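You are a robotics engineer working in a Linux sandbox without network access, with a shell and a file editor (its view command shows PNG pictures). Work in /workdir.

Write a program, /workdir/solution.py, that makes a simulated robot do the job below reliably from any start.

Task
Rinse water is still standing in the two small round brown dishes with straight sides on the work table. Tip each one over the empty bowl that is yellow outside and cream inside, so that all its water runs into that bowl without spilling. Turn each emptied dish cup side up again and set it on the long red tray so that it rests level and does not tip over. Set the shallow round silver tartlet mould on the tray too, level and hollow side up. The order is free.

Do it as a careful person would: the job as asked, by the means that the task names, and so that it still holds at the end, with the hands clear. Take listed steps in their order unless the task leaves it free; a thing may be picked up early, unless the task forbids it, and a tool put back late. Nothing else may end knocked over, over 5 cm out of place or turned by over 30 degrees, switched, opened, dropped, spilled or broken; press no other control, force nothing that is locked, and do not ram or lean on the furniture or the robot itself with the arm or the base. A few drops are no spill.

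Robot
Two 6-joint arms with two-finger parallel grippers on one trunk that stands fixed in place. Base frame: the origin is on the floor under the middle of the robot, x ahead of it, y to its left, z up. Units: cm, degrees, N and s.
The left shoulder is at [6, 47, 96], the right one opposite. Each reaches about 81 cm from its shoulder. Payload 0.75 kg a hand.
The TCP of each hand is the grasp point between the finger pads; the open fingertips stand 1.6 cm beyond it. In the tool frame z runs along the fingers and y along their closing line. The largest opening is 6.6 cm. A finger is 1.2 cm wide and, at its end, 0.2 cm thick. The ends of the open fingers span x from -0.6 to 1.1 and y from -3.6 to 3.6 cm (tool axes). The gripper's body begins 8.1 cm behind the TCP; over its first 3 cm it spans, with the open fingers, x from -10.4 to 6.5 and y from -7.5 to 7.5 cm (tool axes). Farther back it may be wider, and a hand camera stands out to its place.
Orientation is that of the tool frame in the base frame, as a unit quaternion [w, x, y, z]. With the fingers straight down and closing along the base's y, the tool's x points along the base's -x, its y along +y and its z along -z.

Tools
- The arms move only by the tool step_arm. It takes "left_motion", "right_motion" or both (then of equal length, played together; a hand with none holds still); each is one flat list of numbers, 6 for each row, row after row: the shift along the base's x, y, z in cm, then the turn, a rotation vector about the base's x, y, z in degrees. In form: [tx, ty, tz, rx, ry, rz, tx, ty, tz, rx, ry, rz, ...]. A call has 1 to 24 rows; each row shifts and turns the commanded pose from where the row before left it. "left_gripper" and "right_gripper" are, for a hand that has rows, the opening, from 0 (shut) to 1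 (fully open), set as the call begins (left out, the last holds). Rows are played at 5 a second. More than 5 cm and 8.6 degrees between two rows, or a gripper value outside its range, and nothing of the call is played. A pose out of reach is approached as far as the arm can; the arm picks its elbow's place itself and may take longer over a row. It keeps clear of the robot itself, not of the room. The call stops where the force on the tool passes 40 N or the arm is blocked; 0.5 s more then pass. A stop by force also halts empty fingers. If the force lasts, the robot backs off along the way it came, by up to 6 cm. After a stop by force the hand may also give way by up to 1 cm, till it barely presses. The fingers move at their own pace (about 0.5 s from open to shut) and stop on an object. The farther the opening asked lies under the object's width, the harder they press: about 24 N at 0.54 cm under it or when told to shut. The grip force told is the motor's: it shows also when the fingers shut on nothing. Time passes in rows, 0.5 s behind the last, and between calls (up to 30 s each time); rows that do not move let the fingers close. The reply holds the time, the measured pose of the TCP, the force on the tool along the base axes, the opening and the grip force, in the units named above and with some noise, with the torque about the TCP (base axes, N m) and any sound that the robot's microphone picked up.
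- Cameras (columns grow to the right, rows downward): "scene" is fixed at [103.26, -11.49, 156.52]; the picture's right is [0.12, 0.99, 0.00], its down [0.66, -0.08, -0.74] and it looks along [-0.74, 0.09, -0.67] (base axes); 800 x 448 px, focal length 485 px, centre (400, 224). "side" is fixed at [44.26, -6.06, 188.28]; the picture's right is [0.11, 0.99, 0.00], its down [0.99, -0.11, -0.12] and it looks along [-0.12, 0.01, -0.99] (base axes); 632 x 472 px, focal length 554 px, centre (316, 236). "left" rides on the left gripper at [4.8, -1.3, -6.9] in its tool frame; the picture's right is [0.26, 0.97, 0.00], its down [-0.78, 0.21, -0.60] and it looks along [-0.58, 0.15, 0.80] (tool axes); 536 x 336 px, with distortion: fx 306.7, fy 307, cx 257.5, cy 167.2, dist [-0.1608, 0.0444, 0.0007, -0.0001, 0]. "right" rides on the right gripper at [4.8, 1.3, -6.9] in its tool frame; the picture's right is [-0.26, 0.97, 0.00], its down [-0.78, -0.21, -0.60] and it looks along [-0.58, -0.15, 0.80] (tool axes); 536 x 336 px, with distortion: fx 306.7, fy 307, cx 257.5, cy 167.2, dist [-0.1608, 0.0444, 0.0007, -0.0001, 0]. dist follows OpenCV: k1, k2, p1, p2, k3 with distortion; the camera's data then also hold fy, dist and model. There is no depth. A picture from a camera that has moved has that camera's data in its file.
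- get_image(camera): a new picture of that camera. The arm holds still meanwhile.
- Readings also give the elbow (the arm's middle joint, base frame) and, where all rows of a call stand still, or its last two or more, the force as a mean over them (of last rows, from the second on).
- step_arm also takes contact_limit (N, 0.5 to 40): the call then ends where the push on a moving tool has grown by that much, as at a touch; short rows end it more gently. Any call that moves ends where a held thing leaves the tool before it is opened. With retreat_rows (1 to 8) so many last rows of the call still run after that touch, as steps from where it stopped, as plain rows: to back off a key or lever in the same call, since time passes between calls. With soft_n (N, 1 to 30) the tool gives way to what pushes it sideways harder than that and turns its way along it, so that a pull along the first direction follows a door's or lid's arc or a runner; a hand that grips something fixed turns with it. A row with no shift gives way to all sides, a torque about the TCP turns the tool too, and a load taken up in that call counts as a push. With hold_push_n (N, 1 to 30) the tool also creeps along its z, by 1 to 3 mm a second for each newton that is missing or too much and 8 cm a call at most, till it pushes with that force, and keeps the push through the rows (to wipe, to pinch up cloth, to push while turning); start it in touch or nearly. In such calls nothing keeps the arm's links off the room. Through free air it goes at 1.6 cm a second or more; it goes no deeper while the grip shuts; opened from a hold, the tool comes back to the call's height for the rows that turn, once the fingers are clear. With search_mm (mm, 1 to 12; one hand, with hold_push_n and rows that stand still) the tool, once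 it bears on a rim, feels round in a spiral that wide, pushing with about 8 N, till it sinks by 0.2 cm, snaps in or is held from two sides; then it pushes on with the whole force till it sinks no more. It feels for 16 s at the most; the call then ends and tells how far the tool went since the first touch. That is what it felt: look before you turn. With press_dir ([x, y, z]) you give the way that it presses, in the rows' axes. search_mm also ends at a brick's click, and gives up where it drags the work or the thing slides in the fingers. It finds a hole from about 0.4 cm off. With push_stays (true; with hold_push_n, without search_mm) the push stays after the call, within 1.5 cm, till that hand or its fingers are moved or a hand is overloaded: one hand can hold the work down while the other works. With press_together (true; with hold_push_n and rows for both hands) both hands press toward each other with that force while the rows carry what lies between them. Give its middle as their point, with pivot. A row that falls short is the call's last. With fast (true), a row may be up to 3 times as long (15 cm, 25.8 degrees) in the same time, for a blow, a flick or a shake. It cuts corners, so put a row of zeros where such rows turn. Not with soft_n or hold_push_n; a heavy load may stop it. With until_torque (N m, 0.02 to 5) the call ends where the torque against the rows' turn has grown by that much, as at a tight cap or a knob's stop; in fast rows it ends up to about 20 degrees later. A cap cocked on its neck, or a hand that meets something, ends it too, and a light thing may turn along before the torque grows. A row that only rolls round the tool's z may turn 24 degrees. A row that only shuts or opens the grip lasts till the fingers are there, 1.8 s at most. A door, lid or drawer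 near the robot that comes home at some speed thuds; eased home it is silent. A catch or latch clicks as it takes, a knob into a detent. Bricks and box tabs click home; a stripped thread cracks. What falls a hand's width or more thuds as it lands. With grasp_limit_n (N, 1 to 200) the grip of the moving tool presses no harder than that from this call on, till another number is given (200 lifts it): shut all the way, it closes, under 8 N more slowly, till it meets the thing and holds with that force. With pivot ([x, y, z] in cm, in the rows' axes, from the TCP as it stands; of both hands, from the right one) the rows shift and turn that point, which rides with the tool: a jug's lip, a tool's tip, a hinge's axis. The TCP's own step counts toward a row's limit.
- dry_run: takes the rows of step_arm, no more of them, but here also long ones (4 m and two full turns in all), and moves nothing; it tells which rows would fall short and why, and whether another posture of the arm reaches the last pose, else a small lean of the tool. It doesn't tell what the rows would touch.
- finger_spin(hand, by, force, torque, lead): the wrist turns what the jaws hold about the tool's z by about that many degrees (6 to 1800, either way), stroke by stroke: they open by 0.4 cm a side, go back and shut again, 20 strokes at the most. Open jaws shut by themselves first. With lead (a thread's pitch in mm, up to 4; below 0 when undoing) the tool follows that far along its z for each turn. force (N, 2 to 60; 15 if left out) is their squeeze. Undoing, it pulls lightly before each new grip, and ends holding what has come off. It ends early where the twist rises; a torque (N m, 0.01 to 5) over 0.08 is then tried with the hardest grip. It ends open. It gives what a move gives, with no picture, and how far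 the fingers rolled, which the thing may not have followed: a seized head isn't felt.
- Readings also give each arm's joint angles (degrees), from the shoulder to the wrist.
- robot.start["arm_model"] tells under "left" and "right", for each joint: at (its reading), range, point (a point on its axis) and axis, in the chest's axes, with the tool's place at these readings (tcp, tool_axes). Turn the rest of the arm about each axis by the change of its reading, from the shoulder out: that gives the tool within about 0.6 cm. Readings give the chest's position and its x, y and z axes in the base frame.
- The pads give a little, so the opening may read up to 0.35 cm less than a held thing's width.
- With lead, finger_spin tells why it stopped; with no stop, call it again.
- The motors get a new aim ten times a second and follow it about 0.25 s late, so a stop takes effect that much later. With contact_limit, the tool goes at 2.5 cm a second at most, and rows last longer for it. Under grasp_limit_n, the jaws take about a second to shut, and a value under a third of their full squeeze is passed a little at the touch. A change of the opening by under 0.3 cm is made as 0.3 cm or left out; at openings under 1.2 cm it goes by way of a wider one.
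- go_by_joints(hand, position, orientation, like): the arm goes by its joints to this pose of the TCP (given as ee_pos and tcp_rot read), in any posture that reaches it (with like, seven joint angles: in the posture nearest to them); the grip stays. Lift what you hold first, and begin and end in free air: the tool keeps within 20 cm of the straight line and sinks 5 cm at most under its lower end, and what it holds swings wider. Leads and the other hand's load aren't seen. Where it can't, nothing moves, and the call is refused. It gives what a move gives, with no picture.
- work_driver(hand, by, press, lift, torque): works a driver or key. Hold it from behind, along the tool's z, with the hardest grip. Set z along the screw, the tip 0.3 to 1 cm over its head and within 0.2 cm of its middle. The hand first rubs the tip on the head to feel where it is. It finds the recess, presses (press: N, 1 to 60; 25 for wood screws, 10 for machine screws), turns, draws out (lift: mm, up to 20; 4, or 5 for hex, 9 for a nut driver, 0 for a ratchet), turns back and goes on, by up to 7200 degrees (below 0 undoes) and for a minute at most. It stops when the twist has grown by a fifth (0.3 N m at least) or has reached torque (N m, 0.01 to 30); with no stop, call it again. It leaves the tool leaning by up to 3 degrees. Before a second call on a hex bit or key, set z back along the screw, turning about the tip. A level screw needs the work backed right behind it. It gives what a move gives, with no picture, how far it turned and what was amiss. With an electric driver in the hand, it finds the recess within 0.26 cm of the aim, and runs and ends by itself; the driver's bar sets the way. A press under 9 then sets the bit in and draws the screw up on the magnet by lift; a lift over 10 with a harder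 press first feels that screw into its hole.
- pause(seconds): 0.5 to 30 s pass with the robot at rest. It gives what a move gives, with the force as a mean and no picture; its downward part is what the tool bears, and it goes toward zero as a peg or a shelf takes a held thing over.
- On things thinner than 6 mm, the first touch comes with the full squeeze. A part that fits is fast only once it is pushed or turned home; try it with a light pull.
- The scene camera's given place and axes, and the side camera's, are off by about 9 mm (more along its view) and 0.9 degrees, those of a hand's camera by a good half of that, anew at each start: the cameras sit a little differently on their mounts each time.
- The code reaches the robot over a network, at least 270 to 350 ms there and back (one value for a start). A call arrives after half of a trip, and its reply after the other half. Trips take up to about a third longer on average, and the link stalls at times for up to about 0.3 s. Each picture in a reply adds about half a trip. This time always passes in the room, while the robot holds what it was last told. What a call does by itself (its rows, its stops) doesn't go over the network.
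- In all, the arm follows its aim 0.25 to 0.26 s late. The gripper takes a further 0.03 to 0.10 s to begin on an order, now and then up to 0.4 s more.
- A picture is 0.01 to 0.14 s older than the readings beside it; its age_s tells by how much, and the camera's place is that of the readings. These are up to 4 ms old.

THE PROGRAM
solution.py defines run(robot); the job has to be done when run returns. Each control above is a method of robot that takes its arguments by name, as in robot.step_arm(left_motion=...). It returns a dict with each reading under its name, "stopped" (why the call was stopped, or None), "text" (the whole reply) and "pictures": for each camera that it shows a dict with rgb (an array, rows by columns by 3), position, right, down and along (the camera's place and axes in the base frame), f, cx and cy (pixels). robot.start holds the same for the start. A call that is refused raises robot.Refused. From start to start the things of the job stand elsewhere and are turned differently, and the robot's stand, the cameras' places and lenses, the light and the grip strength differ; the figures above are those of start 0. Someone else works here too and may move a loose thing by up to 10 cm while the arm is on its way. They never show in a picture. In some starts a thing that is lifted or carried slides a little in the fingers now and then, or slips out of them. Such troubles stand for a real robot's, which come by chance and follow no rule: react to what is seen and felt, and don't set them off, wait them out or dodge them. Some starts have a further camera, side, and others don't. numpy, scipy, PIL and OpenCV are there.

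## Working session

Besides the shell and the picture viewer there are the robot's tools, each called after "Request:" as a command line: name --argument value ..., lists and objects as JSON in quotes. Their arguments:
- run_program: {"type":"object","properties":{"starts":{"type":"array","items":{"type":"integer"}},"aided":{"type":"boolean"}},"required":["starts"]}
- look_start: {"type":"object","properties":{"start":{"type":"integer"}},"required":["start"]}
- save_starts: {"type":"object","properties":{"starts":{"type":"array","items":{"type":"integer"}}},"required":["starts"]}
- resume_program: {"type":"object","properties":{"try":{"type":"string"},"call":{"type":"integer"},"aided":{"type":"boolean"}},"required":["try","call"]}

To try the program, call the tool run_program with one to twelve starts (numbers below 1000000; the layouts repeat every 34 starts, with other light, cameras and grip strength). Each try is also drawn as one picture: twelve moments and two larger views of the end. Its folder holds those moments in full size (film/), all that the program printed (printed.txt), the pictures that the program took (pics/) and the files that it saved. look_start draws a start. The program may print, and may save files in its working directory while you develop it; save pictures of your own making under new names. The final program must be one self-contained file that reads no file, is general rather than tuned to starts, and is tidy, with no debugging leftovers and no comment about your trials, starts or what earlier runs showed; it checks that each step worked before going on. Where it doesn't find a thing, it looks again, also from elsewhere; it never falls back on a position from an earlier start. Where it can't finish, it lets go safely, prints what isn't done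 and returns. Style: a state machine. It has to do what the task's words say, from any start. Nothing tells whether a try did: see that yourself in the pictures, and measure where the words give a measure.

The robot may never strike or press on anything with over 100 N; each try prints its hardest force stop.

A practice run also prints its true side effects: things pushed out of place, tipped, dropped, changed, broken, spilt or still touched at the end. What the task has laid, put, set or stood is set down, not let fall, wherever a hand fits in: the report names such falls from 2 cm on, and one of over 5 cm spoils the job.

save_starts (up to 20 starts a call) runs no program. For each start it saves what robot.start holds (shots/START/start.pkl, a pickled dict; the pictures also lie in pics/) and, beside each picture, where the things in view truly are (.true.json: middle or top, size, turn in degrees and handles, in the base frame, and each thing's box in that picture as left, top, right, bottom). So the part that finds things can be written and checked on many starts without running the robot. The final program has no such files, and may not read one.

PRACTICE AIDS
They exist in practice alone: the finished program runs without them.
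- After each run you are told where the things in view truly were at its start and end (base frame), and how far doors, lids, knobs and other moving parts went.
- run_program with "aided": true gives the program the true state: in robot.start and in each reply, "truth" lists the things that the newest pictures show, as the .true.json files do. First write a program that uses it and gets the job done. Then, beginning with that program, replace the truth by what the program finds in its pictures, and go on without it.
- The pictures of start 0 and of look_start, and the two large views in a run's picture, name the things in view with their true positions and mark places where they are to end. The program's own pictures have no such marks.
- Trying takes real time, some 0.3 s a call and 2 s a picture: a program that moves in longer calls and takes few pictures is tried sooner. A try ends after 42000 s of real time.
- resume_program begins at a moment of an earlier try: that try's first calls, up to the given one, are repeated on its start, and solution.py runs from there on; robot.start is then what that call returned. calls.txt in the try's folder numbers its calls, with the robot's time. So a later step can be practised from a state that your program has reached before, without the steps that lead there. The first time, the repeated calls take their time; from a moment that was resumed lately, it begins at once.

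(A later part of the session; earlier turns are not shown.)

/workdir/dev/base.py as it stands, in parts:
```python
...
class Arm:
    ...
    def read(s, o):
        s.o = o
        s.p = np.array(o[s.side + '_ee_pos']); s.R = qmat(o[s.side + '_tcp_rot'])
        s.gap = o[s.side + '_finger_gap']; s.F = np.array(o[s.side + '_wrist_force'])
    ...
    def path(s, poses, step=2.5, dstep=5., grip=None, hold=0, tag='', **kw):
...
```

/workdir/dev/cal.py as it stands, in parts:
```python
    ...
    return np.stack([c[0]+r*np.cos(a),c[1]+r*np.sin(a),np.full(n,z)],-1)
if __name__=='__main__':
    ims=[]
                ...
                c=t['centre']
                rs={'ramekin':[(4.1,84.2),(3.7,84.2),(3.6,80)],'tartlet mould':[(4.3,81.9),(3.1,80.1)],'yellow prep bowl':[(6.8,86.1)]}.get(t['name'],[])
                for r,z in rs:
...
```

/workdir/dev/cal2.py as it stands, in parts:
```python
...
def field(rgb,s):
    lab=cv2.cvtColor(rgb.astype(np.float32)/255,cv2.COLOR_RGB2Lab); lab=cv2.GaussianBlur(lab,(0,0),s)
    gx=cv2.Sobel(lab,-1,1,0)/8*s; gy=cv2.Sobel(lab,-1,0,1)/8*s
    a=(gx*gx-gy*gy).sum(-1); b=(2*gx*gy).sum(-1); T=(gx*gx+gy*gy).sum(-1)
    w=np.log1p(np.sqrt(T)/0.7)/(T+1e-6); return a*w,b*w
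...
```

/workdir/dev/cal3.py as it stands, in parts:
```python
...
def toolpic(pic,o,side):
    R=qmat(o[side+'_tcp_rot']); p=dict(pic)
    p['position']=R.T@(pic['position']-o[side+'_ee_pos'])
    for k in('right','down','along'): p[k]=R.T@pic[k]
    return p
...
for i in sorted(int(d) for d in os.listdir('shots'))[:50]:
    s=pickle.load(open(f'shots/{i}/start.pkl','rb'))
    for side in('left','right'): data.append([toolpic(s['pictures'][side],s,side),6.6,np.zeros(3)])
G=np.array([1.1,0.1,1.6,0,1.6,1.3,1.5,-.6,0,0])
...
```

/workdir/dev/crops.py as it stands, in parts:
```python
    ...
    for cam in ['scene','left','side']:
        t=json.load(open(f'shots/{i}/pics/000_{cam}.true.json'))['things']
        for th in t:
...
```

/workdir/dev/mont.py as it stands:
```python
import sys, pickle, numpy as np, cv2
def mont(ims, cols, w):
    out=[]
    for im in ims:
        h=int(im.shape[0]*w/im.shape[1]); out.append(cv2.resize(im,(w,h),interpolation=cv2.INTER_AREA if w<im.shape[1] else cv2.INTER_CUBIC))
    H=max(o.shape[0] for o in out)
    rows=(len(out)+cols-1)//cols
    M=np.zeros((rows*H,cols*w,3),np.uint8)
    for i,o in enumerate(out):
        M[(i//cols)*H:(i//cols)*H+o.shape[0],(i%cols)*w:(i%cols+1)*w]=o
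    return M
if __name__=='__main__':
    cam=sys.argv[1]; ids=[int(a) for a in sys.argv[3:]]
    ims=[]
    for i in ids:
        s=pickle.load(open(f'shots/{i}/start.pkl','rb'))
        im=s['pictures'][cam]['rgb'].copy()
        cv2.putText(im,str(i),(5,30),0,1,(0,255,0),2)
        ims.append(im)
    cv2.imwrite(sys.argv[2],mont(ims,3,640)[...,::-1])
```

View /workdir/view/a.jpg

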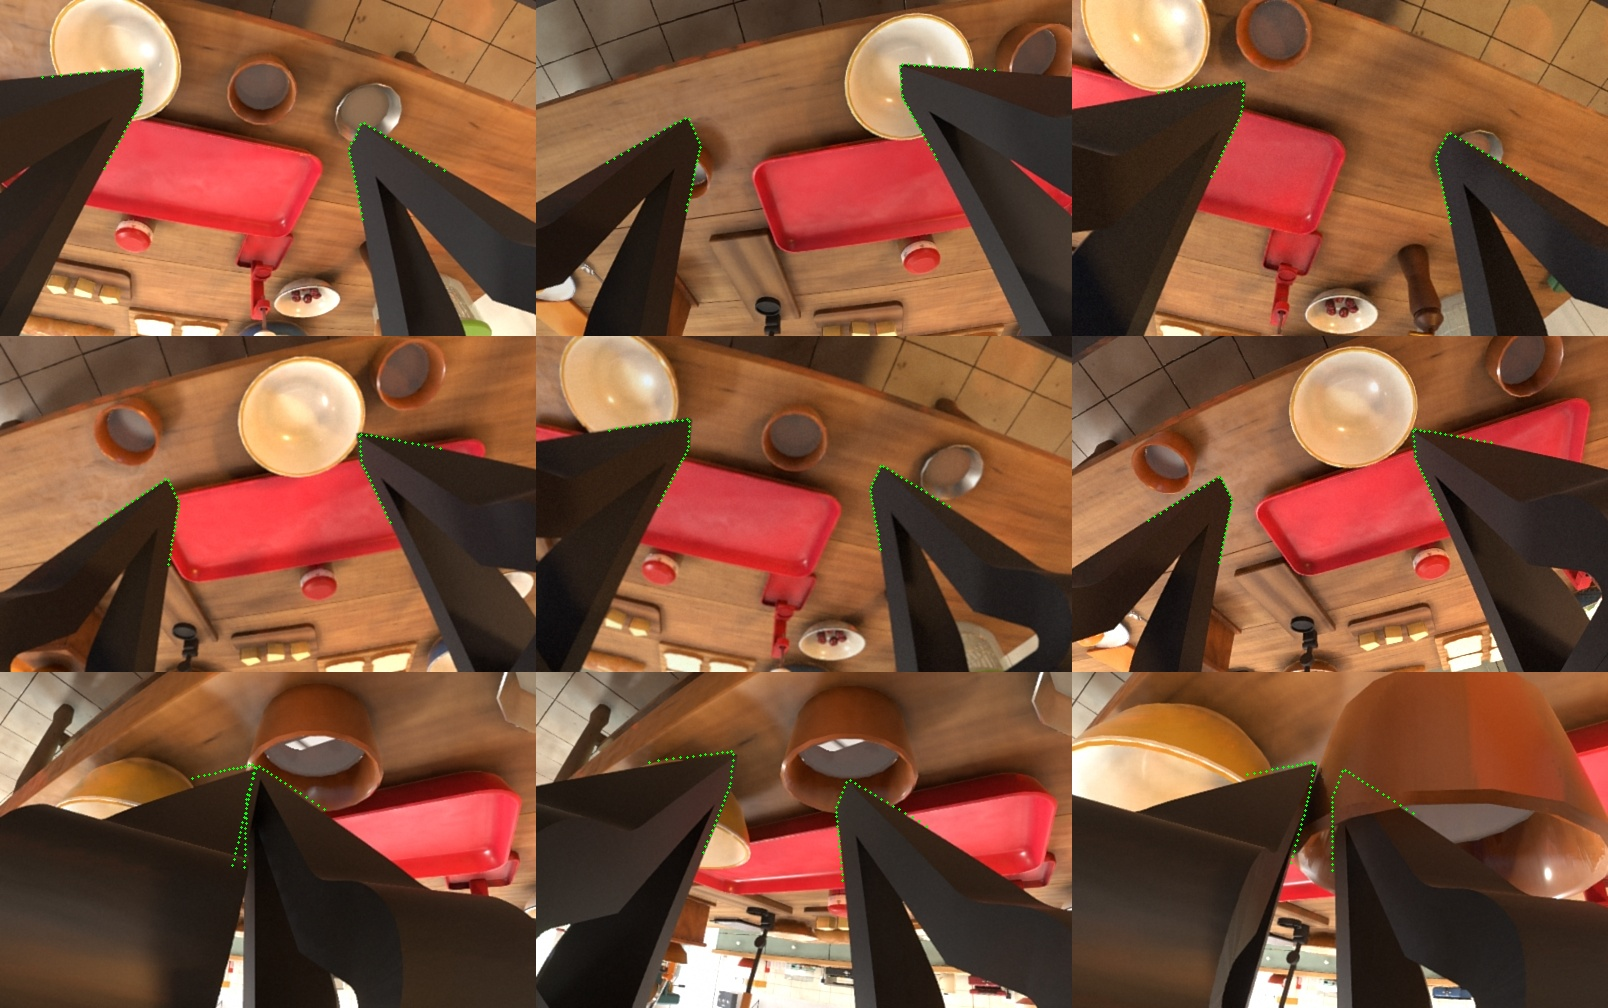

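```bash
cd /workdir && mkdir -p src && cat > src/a_head.py <<'EOF'
"""Empty two dishes into a bowl and set them, with a tartlet mould, on a tray.

The fixed cameras find the things, a hand camera measures each one from close by,
and the hand pinches it at its rim. Lengths are in cm and angles in degrees.
"""
from dataclasses import dataclass, field
from functools import cached_property
from itertools import product

import cv2
import numpy as np
from scipy.ndimage import map_coordinates, maximum_filter
from scipy.spatial.transform import Rotation

UP = np.array([0.0, 0.0, 1.0])
FLAT = np.array([1.0, 1.0, 0.0])
TABLE_Z = 80.0
WORK_AREA = ((22.0, 80.0), (-72.0, 72.0))


@dataclass(frozen=True)
class Shape:
    """A round vessel: outer and inner radius of its rim, radius of its foot, height."""
    name: str
    rim: float
    mouth: float
    foot: float
    height: float


DISH = Shape("dish", 4.07, 3.74, 3.7, 4.2)
MOULD = Shape("mould", 4.55, 4.45, 3.35, 1.9)
BOWL = Shape("bowl", 7.0, 6.6, 3.5, 6.1)
TRAY_HALF = np.array([25.0, 9.5])
TRAY_RIM = 2.8
TRAY_FLOOR = 0.4

FINGER_OUTLINE = np.array([[1.26, 1.5, -1.0], [0.83, 0.05, 1.6], [-0.14, 0.0, 1.38], [-0.87, 0.1, -1.0]])
PAD_X = 0.35
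TIP_Z = 1.6


# ---------------------------------------------------------------- geometry

def unit(v):
    return v / np.maximum(np.linalg.norm(v, axis=-1, keepdims=True), 1e-9)


def heading(degrees):
    a = np.radians(degrees)
    return np.stack([np.cos(a), np.sin(a), np.zeros_like(a)], -1)


def bearing(v):
    return np.degrees(np.arctan2(v[..., 1], v[..., 0]))


def wrap(degrees):
    return (degrees + 180.0) % 360.0 - 180.0


def flat_distance(a, b):
    return np.linalg.norm((a - b)[..., :2], axis=-1)


def turn(rotation_vector):
    return Rotation.from_rotvec(rotation_vector, degrees=True).as_matrix()


def turn_vector(matrix):
    return Rotation.from_matrix(matrix).as_rotvec(degrees=True)


def angle_between(a, b):
    return np.degrees(np.arccos(np.clip(np.sum(unit(a) * unit(b), -1), -1.0, 1.0)))


def shortest_turn(a, b):
    """The rotation that takes direction a to direction b."""
    return turn(unit(np.cross(a, b)) * angle_between(a, b))


def circle(count):
    return heading(np.arange(count) * 360.0 / count)


def maximise(score, guess, spread, rounds, samples=240):
    """Cross-entropy search; score rates a whole batch of parameter rows at once."""
    rng = np.random.default_rng(0)
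    guess, spread = np.array(guess, float), np.array(spread, float)
    for _ in range(rounds):
        batch = guess + spread * rng.normal(size=(samples, len(guess)))
        batch[0] = guess
        elite = batch[np.argsort(-score(batch))[:samples // 12]]
        guess, spread = elite.mean(0), 0.3 * spread + 0.7 * elite.std(0)
    return guess


@dataclass(frozen=True)
class Pose:
    """A position and a rotation matrix."""
    p: np.ndarray
    r: np.ndarray = field(default_factory=lambda: np.eye(3))

    def __matmul__(self, other):
        return Pose(self.p + self.r @ other.p, self.r @ other.r)

    def inverse(self):
        return Pose(-self.r.T @ self.p, self.r.T)

    def apply(self, points):
        return points @ self.r.T + self.p

    def shifted(self, step):
        return Pose(self.p + step, self.r)

    @property
    def axis(self):
        return self.r[:, 2]

    @property
    def tilt(self):
        return float(angle_between(self.axis, UP))


def between(a, b, count):
    """Evenly spaced poses from just after a up to b."""
    shares = np.arange(1, count + 1) / count
    turns = turn(shares[:, None] * turn_vector(b.r @ a.r.T))
    return [Pose(a.p + s * (b.p - a.p), t @ a.r) for s, t in zip(shares, turns)]


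EOF
cat > src/b_vision.py <<'EOF'
# ---------------------------------------------------------------- pictures

def edge_field(lab, blur):
    """Colour edges as doubled-angle vectors whose length grows slowly with contrast."""
    smooth = cv2.GaussianBlur(lab, (0, 0), blur)
    gx, gy = (cv2.Sobel(smooth, -1, *order) * (blur / 8) for order in ((1, 0), (0, 1)))
    energy = (gx * gx + gy * gy).sum(-1)
    weight = np.log1p(np.sqrt(energy) / 0.6) / (energy + 1e-6)
    return (gx * gx - gy * gy).sum(-1) * weight, (2 * gx * gy).sum(-1) * weight


def sample(image, pixels):
    return map_coordinates(image, [pixels[..., 1], pixels[..., 0]], order=1, cval=0.0)


class View:
    """A picture with its camera model and a mask of the pixels that may be used."""

    def __init__(self, picture, offset=0.0):
        self.rgb = np.ascontiguousarray(picture["rgb"][..., :3])
        self.origin = np.array(picture["position"], float) + offset
        self.axes = np.array([picture["right"], picture["down"], picture["along"]], float)
        self.focal = np.array([picture["f"], picture.get("fy", picture["f"])], float)
        self.centre = np.array([picture["cx"], picture["cy"]], float)
        self.dist = np.array(picture.get("dist", np.zeros(5)), float)
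        self.usable = np.ones(self.rgb.shape[:2], np.float32)
        self.fields = {}

    @cached_property
    def lab(self):
        lab = cv2.cvtColor(self.rgb.astype(np.float32) / 255, cv2.COLOR_RGB2Lab)
        return lab * np.float32([1.0, 1.3, 1.3])

    def project(self, points):
        local = (points - self.origin) @ self.axes.T
        depth = np.maximum(local[..., 2], 1e-3)
        x, y = (np.clip(local[..., i] / depth, -4.0, 4.0) for i in (0, 1))
        k1, k2, p1, p2, k3 = self.dist
        r2 = x * x + y * y
        gain = 1 + r2 * (k1 + r2 * (k2 + r2 * k3))
        bent = [x * gain + 2 * p1 * x * y + p2 * (r2 + 2 * x * x), y * gain + 2 * p2 * x * y + p1 * (r2 + 2 * y * y)]
        return np.stack(bent, -1) * self.focal + self.centre

    def pixel_size(self, point):
        return np.linalg.norm(point - self.origin) / self.focal[0]

    def sees(self, points):
        return sample(self.usable, self.project(points)) > 0.5

    def colours(self, points):
        """The colours of those points that are in the picture."""
        pixels = self.project(points[self.sees(points)])
        return np.stack([sample(self.rgb[..., i].astype(np.float32), pixels) for i in range(3)], -1)

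    def edges(self, blur):
        blur = round(max(blur, 0.7), 1)
        if blur not in self.fields:
            self.fields[blur] = [part * self.usable for part in edge_field(self.lab, blur)]
        return self.fields[blur]

    def mask_fingers(self, tool, gap):
        for side in (-1, 1):
            outer, front, back, inner = self.project(tool.apply(finger_outline(side, gap)))
            wedge = [front + 12 * (outer - front), front, back, back + 12 * (inner - back)]
            cv2.fillPoly(self.usable, [np.int32(wedge)], 0.0)
        self.usable = cv2.erode(self.usable, np.ones((9, 9)))

    def top_view(self, height, cell):
        """The picture redrawn on a level plane: its points, their colours and which are seen."""
        (x0, x1), (y0, y1) = WORK_AREA
        x, y = np.meshgrid(np.arange(x0, x1, cell), np.arange(y0, y1, cell))
        points = np.stack([x, y, np.full_like(x, height)], -1)
        pixels = self.project(points).astype(np.float32)
        blur = 0.3 * cell * self.focal[0] / (1.4 * abs(self.origin[2] - height) + 1.0)
        lab = cv2.GaussianBlur(self.lab, (0, 0), max(blur, 0.3))
        plan = cv2.remap(lab, pixels, None, cv2.INTER_LINEAR, borderMode=cv2.BORDER_REPLICATE)
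        return points, plan, cv2.remap(self.usable, pixels, None, cv2.INTER_NEAREST)


def finger_outline(side, gap):
    return (FINGER_OUTLINE + [0.0, gap / 2, 0.0]) * [1.0, side, 1.0]


def mount_error(view, tool, gap):
    """How far a hand camera sits from its stated place (tool axes), and how well the fingertips match."""
    points, tangents = [], []
    for side in (-1, 1):
        outline = finger_outline(side, gap)
        for a, b, count in zip(outline, outline[1:], (14, 6, 14)):
            points.append(a + (b - a) * ((np.arange(count) + 0.5) / count)[:, None])
            tangents.append(np.tile(side * (b - a), (count, 1)))
    points, tangents = np.vstack(points), np.vstack(tangents)
    along = unit(view.project(tool.apply(points + 0.01 * tangents)) - view.project(tool.apply(points)))
    outward = along[:, ::-1] * [-1.0, 1.0]
    brightness = np.log(view.rgb.max(-1).astype(np.float32) + 15)
    error = np.zeros(3)
    for blur, spread in ((5.0, 0.55), (2.0, 0.2), (1.0, 0.06)):
        smooth = cv2.GaussianBlur(brightness, (0, 0), blur)

        def contrast(errors):
            pixels = view.project(tool.apply(points - errors[:, None]))
            step = sample(smooth, pixels + 1.2 * blur * outward) - sample(smooth, pixels - 1.2 * blur * outward)
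            return np.tanh(step / 0.5).mean(-1)

        error = maximise(contrast, error, [spread] * 3, 5, 360)
    return error, float(contrast(error[None])[0])


# ---------------------------------------------------------------- finding things

def inside_visible(shape, points, eye):
    """Which points inside a vessel show through its mouth (vessel frame, origin in the rim's middle)."""
    share = -points[:, 2:] / np.maximum(eye[2] - points[:, 2:], 1e-6)
    return flat_distance(points + share * (eye - points), np.zeros(3)) < shape.mouth - 0.1


def outline(shape, eye):
    """Points, tangents and weights of the edges that a vessel shows to an eye (vessel frame)."""
    radial = circle(72)
    tangent = np.cross(UP, radial)
    foot = shape.foot * radial - (shape.height - 0.1) * UP
    parts = [(shape.rim * radial, tangent, 1.0)]
    if shape is MOULD:
        shown = inside_visible(shape, foot, eye)
        parts.append((foot[shown], tangent[shown], 0.8))
    else:
        parts.append((shape.mouth * radial, tangent, 1.0))
    if shape is DISH:
        wall = shape.rim * radial - foot
        facing = np.sum(np.cross(tangent, wall) * (eye - foot), -1) > 0
        parts.append((foot[facing], tangent[facing], 0.6))
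        for i in np.flatnonzero(facing != np.roll(facing, 1)):
            parts.append((foot[i] + np.linspace(0.1, 0.9, 10)[:, None] * wall[i], np.tile(unit(wall[i]), (10, 1)), 1.0))
    return (np.vstack([p for p, _, _ in parts]), np.vstack([t for _, t, _ in parts]),
            np.concatenate([np.full(len(p), w) for p, _, w in parts]))


def edge_matcher(view, shape, pose, blur):
    """A function that rates shifts and tilts of a vessel's pose by the edges under its outline."""
    points, tangents, weights = outline(shape, pose.inverse().apply(view.origin))
    spokes, tangents = points @ pose.r.T, tangents @ pose.r.T
    along = view.project(pose.p + spokes + 0.01 * tangents) - view.project(pose.p + spokes)
    doubled = 2 * np.arctan2(along[:, 1], along[:, 0])
    first, second = view.edges(blur / view.pixel_size(pose.p))
    weights = weights / max(weights[view.sees(pose.p + spokes)].sum(), 0.4 * weights.sum())

    def match(shifts, tilts):
        pixels = view.project(pose.p + shifts[:, None] + spokes + np.cross(np.radians(tilts)[:, None], spokes))
        return -(sample(first, pixels) * np.cos(doubled) + sample(second, pixels) * np.sin(doubled)) @ weights

    return match


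def fit_pose(view, shape, pose, reach, tilt=0.0, rise=0.0):
    """Move a vessel's pose till its outline lies on the picture's edges; returns the pose and its match.

    reach is the doubt across the picture, tilt that of its axis and rise that of its height.
    """
    ray = unit(pose.p - view.origin)
    basis = np.array([[1.0, 0.0, 0.0], [0.0, 1.0, 0.0], ray])
    if rise:
        basis[0] = unit(np.cross(ray, view.axes[1]))
        basis[1] = np.cross(ray, basis[0])
    doubt = np.array([reach, reach, rise, tilt, tilt])
    total = np.zeros(5)
    for blur, share in ((0.22, 1.0), (0.11, 0.45), (0.06, 0.15)):
        match = edge_matcher(view, shape, pose, blur)
        hinges = pose.r.T[:2]

        def score(rows):
            strain = ((total + rows) / np.maximum(doubt, 1e-6)) ** 2
            return match(rows[:, :3] @ basis, rows[:, 3:] @ hinges) - 0.01 * strain.sum(-1)

        step = maximise(score, np.zeros(5), doubt * share, 6 if rise else 3, 300 if rise else 96)
        total += step
        pose = Pose(pose.p + step[:3] @ basis, turn(step[3:] @ hinges) @ pose.r)
    return pose, float(edge_matcher(view, shape, pose, 0.1)(np.zeros((1, 3)), np.zeros((1, 3)))[0])


def ring_peaks(view, shape, height, count):
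    """The middles of the clearest circles of a vessel's size on a level plane."""
    cell = 0.25
    points, plan, seen = view.top_view(height, cell)
    first, second = (part * seen for part in edge_field(plan, 1.0))
    half = int(shape.rim / cell) + 4
    x, y = np.meshgrid(*[np.arange(-half, half + 1) * cell] * 2)
    ring = np.exp(-((np.hypot(x, y) - (shape.rim + shape.mouth) / 2) / 0.25) ** 2)
    ring, doubled = ring / ring.sum(), 2 * np.arctan2(y, x)
    response = sum(cv2.filter2D(part, -1, np.float32(ring * wave(doubled)), borderType=cv2.BORDER_CONSTANT)
                   for part, wave in ((first, np.cos), (second, np.sin)))
    peaks = (response == maximum_filter(response, 11)) & (response > 0.3)
    return points[peaks][np.argsort(-response[peaks])[:count]]


def tones(colours):
    """Brightness, redness (log R/G) and yellowness (log G/B) of RGB colours."""
    logs = np.log(colours + 6.0)
    return np.stack([logs.mean(-1), logs[:, 0] - logs[:, 1], logs[:, 1] - logs[:, 2]], -1)


def patches(view, shape, pose):
    """Tones seen on a vessel's inner wall, its floor, its rim and its outer wall."""
    eye = pose.inverse().apply(view.origin)
    radial = circle(36)
    slope = (shape.rim - shape.foot) / shape.height
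    depths = (0.5, 0.9, 1.3)
    wall = np.vstack([(shape.mouth - slope * d - 0.05) * radial - d * UP for d in depths])
    floor = np.vstack([k * shape.foot * radial - 0.8 * shape.height * UP for k in (0.2, 0.45, 0.7, 0.85)])
    outer = np.vstack([(shape.rim - slope * d) * radial - d * UP for d in np.array([0.2, 0.35, 0.5]) * shape.height])
    facing = np.sum(unit(np.tile(radial - slope * UP, (3, 1))) * unit(eye - outer), -1) > 0.2
    parts = {"wall": wall[inside_visible(shape, wall, eye)], "floor": floor[inside_visible(shape, floor, eye)],
             "rim": (shape.rim + shape.mouth) / 2 * radial, "outer": outer[facing]}
    return {name: tones(view.colours(pose.apply(points))) for name, points in parts.items()}


EOF
cat > dev/feat.py <<'EOF'
import sys, os, json, pickle, time
exec(open('src/a_head.py').read()+open('src/b_vision.py').read())
from multiprocessing import Pool
def toolpose(s,side):
    q=s[side+'_tcp_rot']; return Pose(np.array(s[side+'_ee_pos']),Rotation.from_quat([*q[1:],q[0]]).as_matrix())
def one(i):
    s=pickle.load(open(f'shots/{i}/start.pkl','rb')); out=[]
    T={}
    for cam in s['pictures']:
        for th in json.load(open(f'shots/{i}/pics/000_{cam}.true.json'))['things']: T[(th['name'],tuple(th['centre']))]=1
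    for cam in ('scene','side','left','right'):
        v=View(s['pictures'][cam])
        if cam in('left','right'):
            tool=toolpose(s,cam); e,m=mount_error(v,tool,6.6); v=View(s['pictures'][cam],tool.r@e); v.mask_fingers(tool,6.6)
            out.append(dict(i=i,cam=cam,shape='mount',e=e,m=m))
        pts,plan,seen=v.top_view(TABLE_Z,1.0)
        P=pts[(seen>0)&(pts[...,0]>32)]; tab=np.median(tones(v.colours(P)),0)
        for sh,nm in((DISH,'ramekin'),(MOULD,'tartlet mould'),(BOWL,'yellow prep bowl')):
            tr=[np.array(c) for n,c in T if n==nm]
            for k,p in enumerate(ring_peaks(v,sh,TABLE_Z+sh.height,10)):
                pose,m=fit_pose(v,sh,Pose(p),0.4)
                d=min(tr,key=lambda c:flat_distance(c,pose.p))
                out.append(dict(i=i,cam=cam,shape=sh.name,k=k,p=pose.p,m=m,err=(pose.p-d)[:2],pat=patches(v,sh,pose),tab=tab,seen=v.sees(pose.apply(sh.rim*circle(36))).mean()))
    return out
if __name__=='__main__':
    cv2.setNumThreads(1)
    ids=sorted(int(d) for d in os.listdir('shots'))
    with Pool(2) as p: R=sum(p.map(one,ids),[])
    pickle.dump(R,open('dev/feat.pkl','wb'))
EOF
time OMP_NUM_THREADS=1 OPENBLAS_NUM_THREADS=1 python3 dev/feat.py
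cat > dev/feat2.py <<'EOF'
import pickle, numpy as np
R=pickle.load(open('dev/feat.pkl','rb'))
M=[r for r in R if r['shape']=='mount']; print('mount',np.mean([r['e'] for r in M],0).round(2),np.std([r['e'] for r in M],0).round(2),np.abs([r['e'] for r in M]).max(0).round(2),np.percentile([r['m'] for r in M],[0,2,10,50]).round(2))
pc=lambda a: ' '.join(f'{v:5.2f}' for v in np.nanpercentile(a,[0,2,50,98,100]))
for sh in('dish','mould','bowl'):
    for cams in(('scene',),('side',),('left','right')):
        A=[r for r in R if r['shape']==sh and r['cam'] in cams]
        best={}
        for r in A:
            if np.linalg.norm(r['err'])<4.5:
                key=(r['i'],r['cam'],tuple((r['p'][:2]-r['err']).round()))
                if key not in best or r['m']>best[key]['m']: best[key]=r
        T=list(best.values()); F=[r for r in A if np.linalg.norm(r['err'])>6]
        print(sh,cams,len(T),'m',pc([r['m'] for r in T]),'| err',pc([np.linalg.norm(r['err']) for r in T]),'| rank',np.bincount([r['k'] for r in T]),'| false m',pc([r['m'] for r in F]))
    T=[r for r in R if r['shape']==sh and np.linalg.norm(r['err'])<3 and r['m']>1.0 and r['seen']>.8]
    for part in('wall','floor','rim','outer'):
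        X=np.array([np.median(r['pat'][part],0)-r['tab'] if len(r['pat'][part])>3 else [np.nan]*3 for r in T])
        print('   ',part,' | '.join(pc(X[:,k]) for k in range(3)))
X=np.array([r['tab'] for r in R if 'tab' in r]); print('table',' | '.join(pc(X[:,k]) for k in range(3)))
EOF
python3 dev/feat2.py
```

```text
mount [ 0.    0.05 -0.05] [0.43 0.32 0.51] [1.22 0.99 1.39] [0.56 0.65 0.68 0.73]
dish ('scene',) 198 m  0.75  1.39  1.76  2.14  2.26 | err  0.05  0.16  1.40  3.55  4.20 | rank [65 46 48 30  6  2  0  1] | false m  0.38  0.71  1.04  1.71  1.93
dish ('side',) 198 m  1.05  1.25  1.91  2.21  2.31 | err  0.04  0.17  0.95  2.49  2.85 | rank [83 29 40 31  8  3  2  0  1  1] | false m  0.63  0.77  1.17  1.80  2.45
dish ('left', 'right') 244 m  0.63  1.04  1.82  2.17  2.23 | err  0.13  0.54  1.93  4.28  4.49 | rank [135  38  20  11  11   5   7   9   6   2] | false m  0.37  0.50  0.86  1.83  2.37
    wall -0.98 -0.68 -0.34 -0.04  0.06 | -0.22 -0.16  0.16  0.43  0.46 | -0.34 -0.27  0.19  0.58  0.61
    floor -0.79 -0.58 -0.30 -0.07  0.35 | -0.27 -0.24 -0.15  0.26  0.41 | -0.40 -0.35 -0.23  0.33  0.63
    rim -1.02 -0.65 -0.10  0.18  0.25 | -0.08 -0.06  0.04  0.23  0.31 | -0.17 -0.13  0.02  0.34  0.46
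    outer -0.91 -0.82 -0.44 -0.06  0.57 | -0.28 -0.10  0.14  0.39  0.44 | -0.30 -0.05  0.23  0.63  0.76
mould ('scene',) 99 m  1.02  1.31  2.44  2.79  2.83 | err  0.10  0.17  1.29  3.22  4.28 | rank [96  2  1] | false m  0.40  0.55  0.84  1.69  2.50
mould ('side',) 100 m  1.38  1.73  2.23  2.56  2.77 | err  0.16  0.17  0.92  2.70  3.07 | rank [97  0  3] | false m  0.51  0.60  0.90  1.92  2.06
mould ('left', 'right') 72 m  0.86  0.92  1.67  2.26  2.37 | err  0.03  0.51  2.32  4.15  4.49 | rank [25 17  4  3  7  2  5  2  1  6] | false m  0.33  0.44  0.75  1.98  2.36
    wall -0.46 -0.41 -0.20  0.10  0.55 | -0.38 -0.34 -0.20 -0.01  0.05 | -0.33 -0.31 -0.13  0.12  0.15
    floor -0.62 -0.13  0.12  0.90  0.95 | -0.60 -0.50 -0.12  0.03  0.08 | -0.45 -0.36  0.01  0.16  0.22
    rim -0.34 -0.30 -0.07  0.14  0.22 | -0.26 -0.24 -0.13  0.01  0.06 | -0.20 -0.19 -0.10  0.12  0.14
    outer -1.42 -1.29 -0.77 -0.05  0.02 | -0.19 -0.16  0.00  0.25  0.26 | -0.19 -0.16  0.13  0.45  0.47
bowl ('scene',) 99 m  1.97  2.07  2.37  2.65  2.68 | err  0.13  0.14  1.38  3.67  3.97 | rank [99] | false m  0.50  0.62  0.81  1.22  1.84
bowl ('side',) 100 m  1.74  1.79  2.52  2.74  2.78 | err  0.08  0.10  0.87  2.22  2.86 | rank [100] | false m  0.45  0.64  0.80  1.12  2.31
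bowl ('left', 'right') 193 m  1.39  1.82  2.53  2.84  2.92 | err  0.29  0.44  1.58  3.49  4.10 | rank [160  23   5   1   1   1   0   0   0   2] | false m  0.30  0.49  0.77  1.95  2.78
    wall  0.39  0.46  0.64  0.86  0.93 | -0.48 -0.45 -0.30 -0.17 -0.16 | -0.42 -0.41 -0.21 -0.03 -0.00
    floor  0.40  0.48  0.62  0.75  0.78 | -0.42 -0.38 -0.29 -0.21 -0.20 | -0.34 -0.30 -0.18 -0.09 -0.03
    rim  0.08  0.18  0.52  0.76  0.81 | -0.41 -0.38 -0.25 -0.05 -0.03 | -0.29 -0.24 -0.07  0.34  0.40
    outer -0.68 -0.64 -0.15  0.28  0.30 | -0.27 -0.26 -0.04  0.17  0.25 |  0.18  0.33  0.50  0.89  0.91
table  4.34  4.41  4.64  4.89  5.05 |  0.30  0.34  0.47  0.57  0.66 |  0.24  0.29  0.42  0.53  0.55
real	2m59.088s
user	5m26.937s
sys	0m10.049s
```

```bash
cd /workdir && cat > dev/feat3.py <<'EOF'
import pickle, numpy as np, sys
exec(open('src/a_head.py').read()+open('src/b_vision.py').read())
sys.path.insert(0,'dev')
from mont import mont
R=pickle.load(open('dev/feat.pkl','rb'))
def med(r,p): return np.median(r['pat'][p],0)-r['tab'] if len(r['pat'][p])>3 else np.full(3,np.nan)
def q(r,p,k,a): return np.percentile(r['pat'][p][:,k],a)-r['tab'][k] if len(r['pat'][p])>3 else np.nan
def gate(r):
    P=r['pat']; sh=r['shape']
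    if r['seen']<.6 or len(P['wall'])<8: return False
    w=P['wall']-r['tab']
    if sh=='dish':
        body=np.vstack([P['wall'],P['outer'],P['rim']])-r['tab']
        brown=(body[:,1]>-0.06)&(body[:,1]<0.6)&(body[:,2]>-0.1)&(body[:,0]<0.3)
        return brown.mean()>.55 and np.median(body[:,0])<0.02 and r['m']>1.1 and med(r,'floor')[0]<0.05 
    if sh=='mould':
        grey=(w[:,1]<-0.1)
        return grey.mean()>.35 and -0.6<np.median(w[:,0])<0.25 and r['m']>1.2
    if sh=='bowl':
        a=np.vstack([P['wall'],P['floor']])-r['tab']
        return ((a[:,0]>.2)&(a[:,1]<-.05)).mean()>.9 and r['m']>1.5
ims=[]
for sh in('dish','mould','bowl'):
    A=[r for r in R if r['shape']==sh]
    F=sorted([r for r in A if np.linalg.norm(r['err'])>6 and gate(r)],key=lambda r:-r['m'])
    best={}
    for r in A:
        if np.linalg.norm(r['err'])<4.5 and r['seen']>.6:
            key=(r['i'],r['cam'],tuple((r['p'][:2]-r['err']).round()))
            if key not in best or (gate(r),r['m'])>(gate(best[key]),best[key]['m']): best[key]=r
    T=[r for r in best.values() if not gate(r)]
    print(sh,'true',len(best),'missed',len(T),'false',len(F))
    for lab,L in(('F',F[:16]),('miss',T[:8])):
        for r in L:
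            v=View(pickle.load(open(f"shots/{r['i']}/start.pkl",'rb'))['pictures'][r['cam']])
            S={'dish':DISH,'mould':MOULD,'bowl':BOWL}[sh]
            c=v.project(r['p']); h=int(S.rim*1.7/v.pixel_size(r['p']))
            im=cv2.resize(cv2.getRectSubPix(v.rgb,(2*h+1,2*h+1),tuple(c)),(200,200),interpolation=cv2.INTER_CUBIC)
            for u in v.project(r['p']+S.rim*circle(24)): cv2.circle(im,tuple(int(a) for a in (u-c)*200/(2*h+1)+100),1,(0,255,0),-1)
            cv2.putText(im,f"{lab} {sh} {r['m']:.2f}",(2,14),0,.5,(0,255,255),1); cv2.putText(im,f"{r['i']} {r['cam']} {r['p'][0]:.0f},{r['p'][1]:.0f}",(2,194),0,.5,(0,255,255),1); ims.append(im)
cv2.imwrite('view/a.jpg',mont(ims,8,200)[...,::-1])
EOF
python3 dev/feat3.py
```

```text
dish true 614 missed 30 false 31
mould true 250 missed 8 false 30
bowl true 323 missed 7 false 4
```

View /workdir/view/a.jpg

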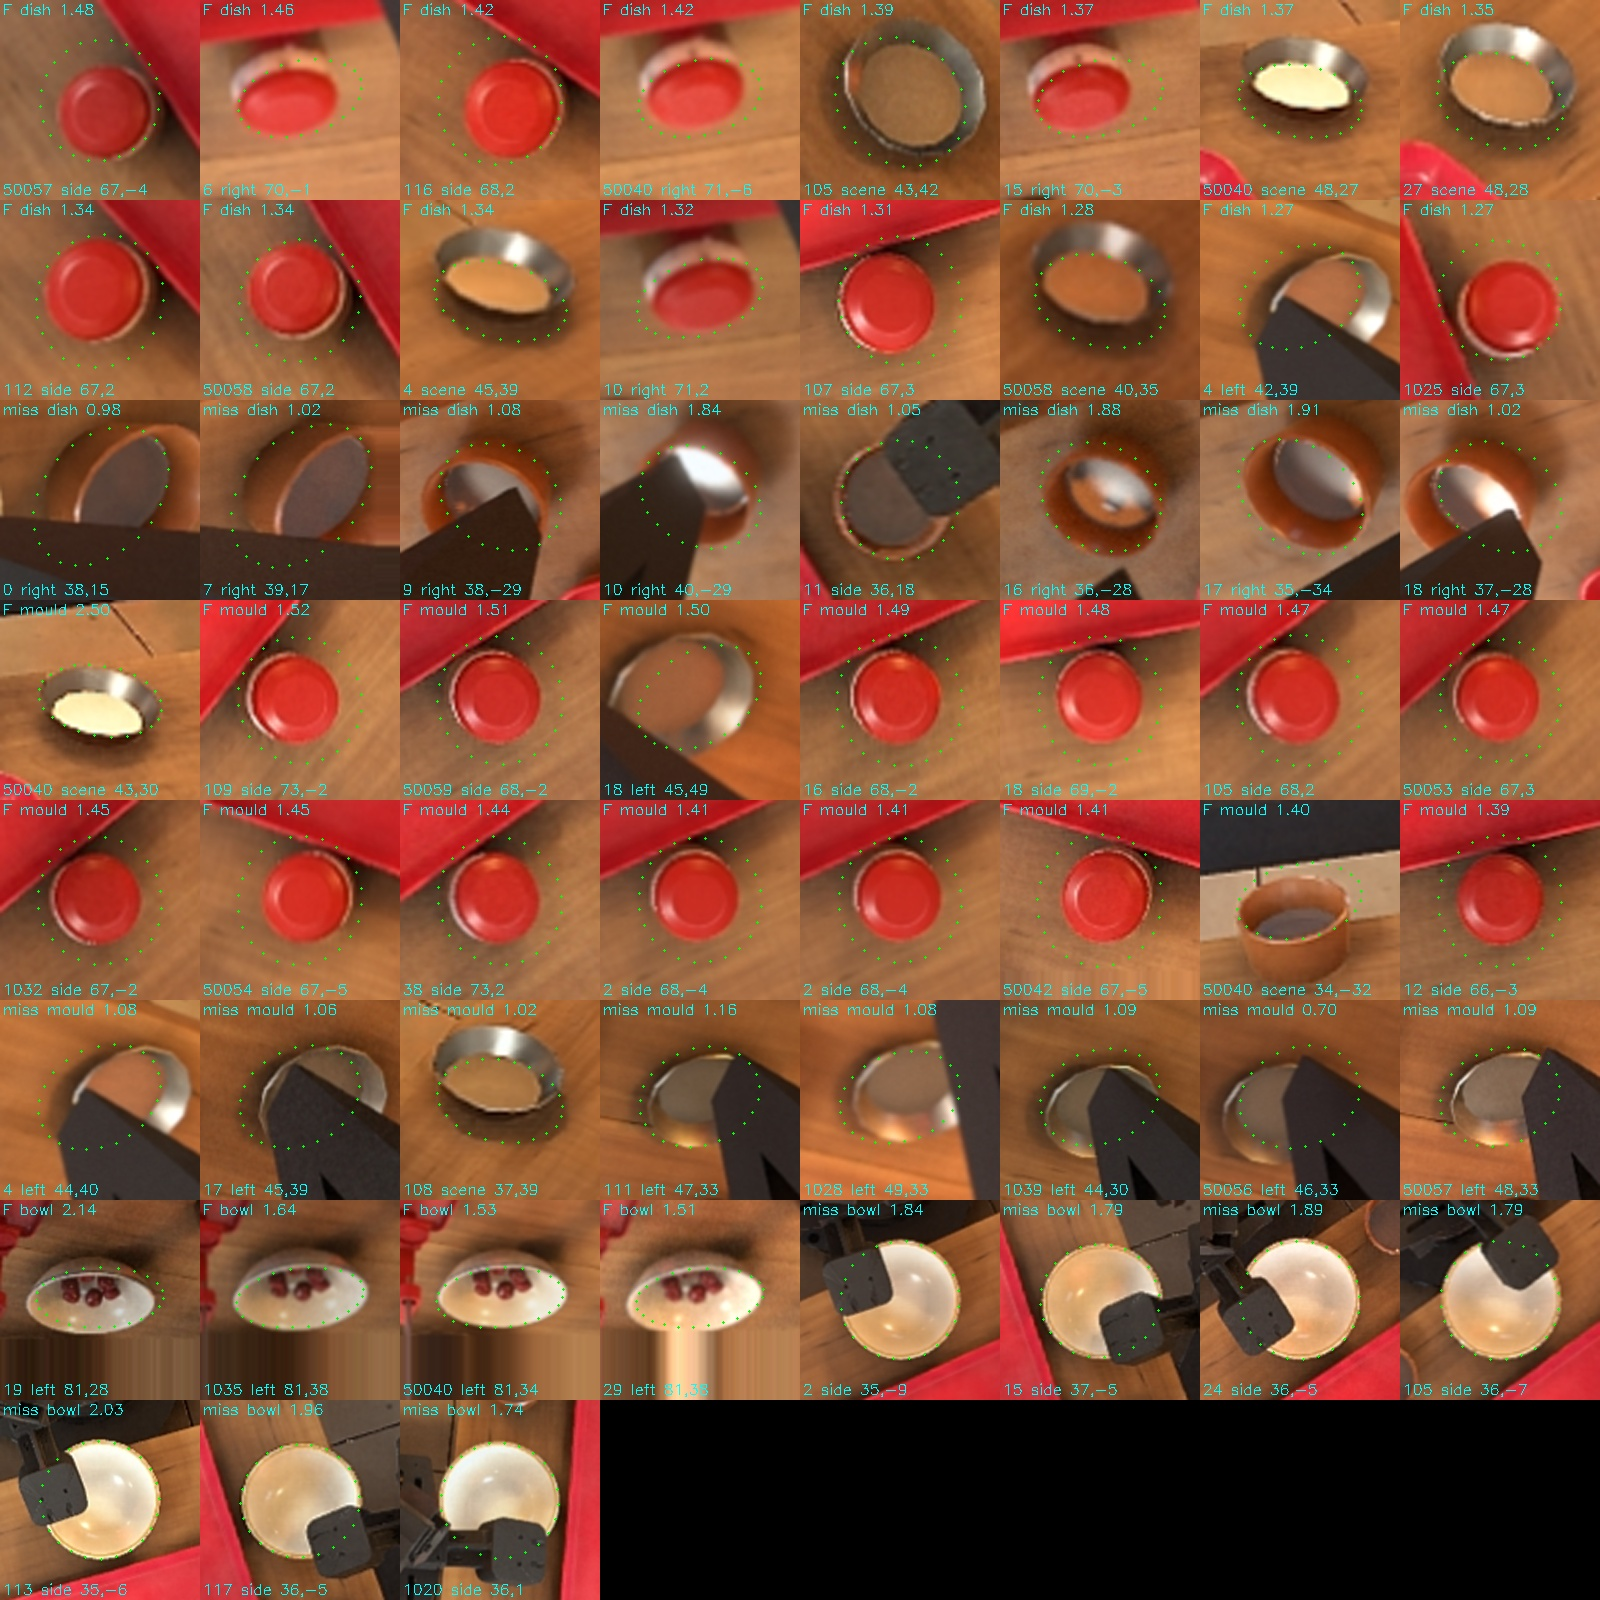

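```bash
cd /workdir && cat > src/c_find.py <<'EOF'
def table_tone(view):
    points, _, seen = view.top_view(TABLE_Z, 1.0)
    found = tones(view.colours(points[seen > 0]))
    wood = found[(found[:, 1] > 0.22) & (found[:, 1] < 0.8) & (found[:, 2] > 0.15)]
    return np.median(wood if len(wood) > 20 else found, 0) if len(found) else np.zeros(3)


def has_colours_of(view, shape, pose, table):
    """Whether the vessel at this pose has the colours that the task names, judged against the table's."""
    seen = {name: tone - table for name, tone in patches(view, shape, pose).items()}
    inside = np.vstack([seen["wall"], seen["floor"]])
    if len(seen["wall"]) < 8 or view.sees(pose.apply(shape.rim * circle(36))).mean() < 0.55:
        return False
    if shape is BOWL:
        cream = (inside[:, 0] > 0.1) & (inside[:, 1] < 0.0)
        yellow = len(seen["outer"]) < 12 or np.percentile(seen["outer"][:, 2], 70) > 0.1
        return cream.mean() > 0.5 and (inside[:, 1] > 0.3).mean() < 0.04 and yellow
    if ((inside[:, 1] - inside[:, 2] > 0.6) & (inside[:, 0] > -0.6)).mean() > 0.25:
        return False
    if shape is MOULD:
        return (seen["wall"][:, 1] < -0.08).mean() > 0.3 and -0.8 < np.median(seen["wall"][:, 0]) < 0.4
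    body = np.vstack([seen["wall"], seen["rim"], seen["outer"]])
    return ((body[:, 1] > -0.06) & (body[:, 0] < 0.3)).mean() > 0.55 and np.median(body[:, 0]) < 0.05


@dataclass
class Sighting:
    shape: Shape
    pose: Pose
    match: float


def find_vessels(view, shapes=(BOWL, MOULD, DISH), close=False):
    """The upright vessels in a picture, clearest first. From close by, their height and lean are fitted too."""
    table = table_tone(view)
    found = []
    for shape in shapes:
        for middle in ring_peaks(view, shape, TABLE_Z + shape.height, 10 if shape is DISH else 5):
            doubts = (0.6, 3.5, 1.0) if close else (0.5,)
            pose, match = fit_pose(view, shape, Pose(middle), *doubts)
            if match > shape.least_match and has_colours_of(view, shape, pose, table):
                found.append(Sighting(shape, pose, match))
    kept = []
    for one in sorted(found, key=lambda s: -s.match):
        if all(flat_distance(one.pose.p, k.pose.p) > 0.8 * (one.shape.rim + k.shape.rim) for k in kept):
            kept.append(one)
    return kept


def find_tray(view):
    """The pose of the long red tray (origin on the table, x along it), or None."""
    logs = np.log(cv2.GaussianBlur(view.rgb, (0, 0), 0.8).astype(np.float32) + 6)
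    red = np.clip((logs[..., 0] - 2 * logs[..., 1] + logs[..., 2] - 0.3) / 0.5, 0, 1) * view.usable
    points = view.top_view(TABLE_Z + TRAY_RIM / 2, 1.0)[0]
    plan = sample(red, view.project(points))
    x, y = np.meshgrid(*[np.arange(-31.0, 32.0)] * 2)
    best = (-np.inf, None)
    for yaw in np.arange(0.0, 180.0, 6.0):
        along, across = heading(yaw), heading(yaw + 90)
        beyond = np.maximum(abs(x * along[0] + y * along[1]) - TRAY_HALF[0],
                            abs(x * across[0] + y * across[1]) - TRAY_HALF[1])
        kernel = np.float32((beyond < 0) - 0.7 * ((beyond > 1) & (beyond < 4))) / (beyond < 0).sum()
        cover = cv2.filter2D(plan, -1, kernel, borderType=cv2.BORDER_CONSTANT)
        peak = np.unravel_index(cover.argmax(), cover.shape)
        if cover[peak] > best[0]:
            best = (cover[peak], [*points[peak][:2], yaw])
    if best[0] < 0.35:
        return None

    def placed(row):
        return Pose(np.array([row[0], row[1], TABLE_Z]), turn(row[2] * UP))

    eye = placed(best[1]).inverse().apply(view.origin)
    border, outward = [], []
    for axis, sign in product((0, 1), (-1, 1)):
        normal, run = sign * np.eye(3)[axis], np.eye(3)[1 - axis]
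        top, foot = TRAY_HALF[axis] * normal + TRAY_RIM * UP, (TRAY_HALF[axis] - 0.9) * normal
        shows_foot = np.dot(np.cross(np.cross(UP, normal), top - foot), eye - foot) > 0
        for s in np.linspace(-1, 1, 10 + 10 * axis) * (TRAY_HALF[1 - axis] - 3):
            border.append((foot if shows_foot else top) + s * run)
            outward.append(normal)
    border, outward = np.array(border), np.array(outward)
    row = best[1]
    for band, spread in ((1.5, 1.0), (0.5, 0.3)):
        def contrast(rows):
            turns = turn(rows[:, 2:] * UP).transpose(0, 2, 1)
            origins = np.c_[rows[:, :2], np.full(len(rows), TABLE_Z)][:, None]
            return sum(-np.sign(k) * sample(red, view.project((border + k * band * outward) @ turns + origins))
                       for k in (-1.0, -0.3, 0.3, 1.0)).mean(-1)

        row = maximise(contrast, row, np.array([1.2, 1.2, 2.5]) * spread, 5)
    return placed(row)


def holds_water(view, pose):
    """Water shows as a grey sheet over a dish's brown floor."""
    seen = patches(view, DISH, pose)
    if len(seen["floor"]) < 10 or len(seen["wall"]) < 10:
        return None
    return bool((seen["floor"][:, 1:].sum(-1) < 0.55 * np.median(seen["wall"][:, 1:].sum(-1))).mean() > 0.5)


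EOF
sed -i 's/    """A round vessel: outer and inner radius of its rim, radius of its foot, height."""/    """A round vessel: outer and inner radius of its rim, radius of its foot, height, and the edge match it needs."""/; s/^    height: float$/    height: float\n    least_match: float/; s/3.7, 4.2)/3.7, 4.2, 1.15)/; s/3.35, 1.9)/3.35, 1.9, 1.25)/; s/3.5, 6.1)/3.5, 6.1, 1.3)/' src/a_head.py
cat > dev/evalfind.py <<'EOF'
import sys, os, json, pickle, time
exec(''.join(open(f'src/{n}.py').read() for n in('a_head','b_vision','c_find')))
from multiprocessing import Pool
NM={'dish':'ramekin','mould':'tartlet mould','bowl':'yellow prep bowl'}
def one(i):
    s=pickle.load(open(f'shots/{i}/start.pkl','rb')); out=[]
    T=json.load(open(f'shots/{i}/pics/000_scene.true.json'))['things']
    for cam in ('scene','side'):
        t0=time.time(); v=View(s['pictures'][cam]); F=find_vessels(v); tr=find_tray(v); msg=[]; E=[]
        used=set()
        for f in F:
            c=[(flat_distance(np.array(t['centre']),f.pose.p),k) for k,t in enumerate(T) if t['name']==NM[f.shape.name]]
            d,k=min(c)
            if d<7.5 and k not in used: used.add(k); E.append((f.pose.p-T[k]['centre'])[:2])
            else: msg.append(f'FALSE {f.shape.name} {f.pose.p[:2].round()} {f.match:.2f}')
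        msg+=[f"MISS {t['name']}" for k,t in enumerate(T) if t['name'] in NM.values() and k not in used]
        t=[t for t in T if t['name']=='serving tray'][0]
        te=None if tr is None else np.r_[(tr.p-t['centre'])[:2]-np.mean(E,0),wrap(2*(bearing(tr.r[:,0])-90))/2]
        wet=[holds_water(v,f.pose) for f in F if f.shape is DISH]
        if False in wet: msg.append('dry')
        out.append((i,cam,msg,te,np.abs(E-np.mean(E,0)).max(),time.time()-t0))
    return out
if __name__=='__main__':
    cv2.setNumThreads(1)
    ids=sorted(int(d) for d in os.listdir('shots'))
    with Pool(2) as p: R=sum(p.map(one,ids),[])
    for r in R:
        if r[2] or r[3] is None: print(r[:4])
    for cam in('scene','side'):
        X=np.array([r[3] for r in R if r[3] is not None and r[1]==cam]); print(cam,'tray',X.mean(0).round(2),X.std(0).round(2),np.abs(X).max(0).round(2),'spread',np.percentile([r[4] for r in R if r[1]==cam],[50,90,100]).round(2))
    print('time',np.mean([r[5] for r in R]))
EOF
export OMP_NUM_THREADS=1 OPENBLAS_NUM_THREADS=1; time python3 dev/evalfind.py
```

```text
(2, 'side', ['dry'], array([-0.1380075 , -0.01477986,  0.12446883]))
(4, 'scene', ['dry'], array([ 0.24769366, -0.39734905, -0.46897679]))
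(5, 'scene', ['dry'], array([0.12956779, 0.26768056, 0.97100367]))
(9, 'side', ['dry'], array([-0.11764871,  0.06118136, -0.3500832 ]))
(11, 'side', ['MISS ramekin'], array([-0.23208012,  0.03508247, -0.39566311]))
(14, 'side', ['dry'], array([0.04269722, 0.19349888, 0.01529143]))
(17, 'side', ['dry'], array([0.06155093, 0.17640712, 0.35106544]))
(18, 'side', ['FALSE mould [30. 32.] 1.31'], array([0.02578371, 0.29817247, 0.81848213]))
(22, 'scene', ['dry'], array([-0.20617949, -0.80578954, -0.21387835]))
(23, 'side', ['FALSE dish [40. 10.] 1.21', 'MISS ramekin', 'MISS ramekin', 'dry'], array([-0.2115376 , -0.01098733, -0.314148  ]))
(25, 'side', ['FALSE mould [23. 29.] 1.35'], array([-0.0374253 , -0.15715576, -0.32353067]))
(26, 'side', ['FALSE mould [37. 43.] 1.49'], array([-0.0463088 , -0.00648477,  0.29456996]))
(29, 'scene', ['FALSE dish [ 72. -69.] 1.21', 'dry'], array([-0.26149083, -0.23644155,  0.86277173]))
(36, 'side', ['dry'], array([-0.35153793,  0.05627975, -0.23769546]))
(38, 'side', ['FALSE mould [31. 34.] 1.36'], array([ 0.07417807, -0.01868712,  0.1482568 ]))
(100, 'side', ['dry'], array([-0.02649052,  0.01279493,  0.31433463]))
(101, 'scene', ['dry'], array([0.0367304 , 0.29047126, 0.48811664]))
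(103, 'scene', ['FALSE dish [67. 22.] 1.22', 'dry'], array([ 0.04460346, -0.13205977,  0.35955417]))
(104, 'side', ['FALSE mould [23. 27.] 1.31'], array([-0.10004946, -0.16247108, -0.13548304]))
(107, 'scene', ['FALSE dish [ 79. -25.] 1.31', 'dry'], array([-0.08982316, -0.45113557, -0.08495088]))
(112, 'side', ['MISS ramekin'], array([-0.06576847,  0.21745268,  0.20500039]))
(114, 'side', ['dry'], array([-0.15375402,  0.19618012, -0.23134148]))
(118, 'side', ['FALSE mould [34. 35.] 1.38'], array([-0.09857107, -0.04072364, -0.15577263]))
(1025, 'scene', ['dry'], array([ 0.15974902, -0.71215065, -0.15718628]))
(1027, 'side', ['dry'], array([ 0.06209981,  0.47216871, -0.03310474]))
(1028, 'scene', ['FALSE dish [29. 38.] 1.18', 'FALSE dish [49. 27.] 1.16', 'dry'], array([ 0.18820986, -0.32171488,  0.61405466]))
(1029, 'side', ['dry'], array([-0.07480424,  0.20541334,  0.0408533 ]))
(1030, 'scene', ['dry'], array([ 0.02198384, -0.06142338,  0.01598567]))
(1031, 'side', ['FALSE mould [30. 34.] 1.27', 'dry'], array([-0.15334799, -0.24517588, -0.61347364]))
(1034, 'scene', ['dry'], array([-0.16903102, -0.13021197, -0.07861053]))
(1034, 'side', ['FALSE dish [37. 21.] 1.29', 'dry'], array([-0.08068326,  0.32655664,  0.12417536]))
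(1036, 'scene', ['dry'], array([-0.25488612, -0.26386485,  0.6645787 ]))
(1039, 'side', ['dry'], array([-0.00349067,  0.11221642,  0.66906246]))
(50041, 'side', ['dry'], array([-0.08935355,  0.22379867,  0.28840505]))
(50043, 'side', ['dry'], array([-0.51380559,  0.1339329 ,  0.06382835]))
(50046, 'side', ['FALSE dish [37. 21.] 1.39', 'dry'], array([-0.2687589 , -0.08030243, -0.11048442]))
(50051, 'side', ['FALSE mould [24. 27.] 1.25'], array([-0.06291013, -0.03769588, -0.07881347]))
(50052, 'side', ['FALSE mould [24. 25.] 1.28'], array([-0.07135447,  0.08045613,  0.24380675]))
(50053, 'side', ['FALSE mould [31. 36.] 1.25'], array([-0.00439392,  0.12835674,  0.55214129]))
(50054, 'side', ['dry'], array([0.01079348, 0.1818379 , 0.01463034]))
(50056, 'side', ['FALSE mould [33. 34.] 1.38'], array([-0.02991565, -0.02982965,  0.53243648]))
(50057, 'side', ['FALSE dish [38. 17.] 1.23'], array([-0.04188495,  0.07701739,  0.16277735]))
scene tray [-0.02 -0.04  0.06] [0.22 0.38 0.59] [0.6  1.28 1.44] spread [0.47 0.95 2.13]
side tray [-0.05  0.04 -0.  ] [0.1  0.13 0.3 ] [0.51 0.47 0.82] spread [0.32 0.5  0.97]
time 0.7113586592674256
real	1m14.186s
user	2m12.628s
sys	0m6.457s
```

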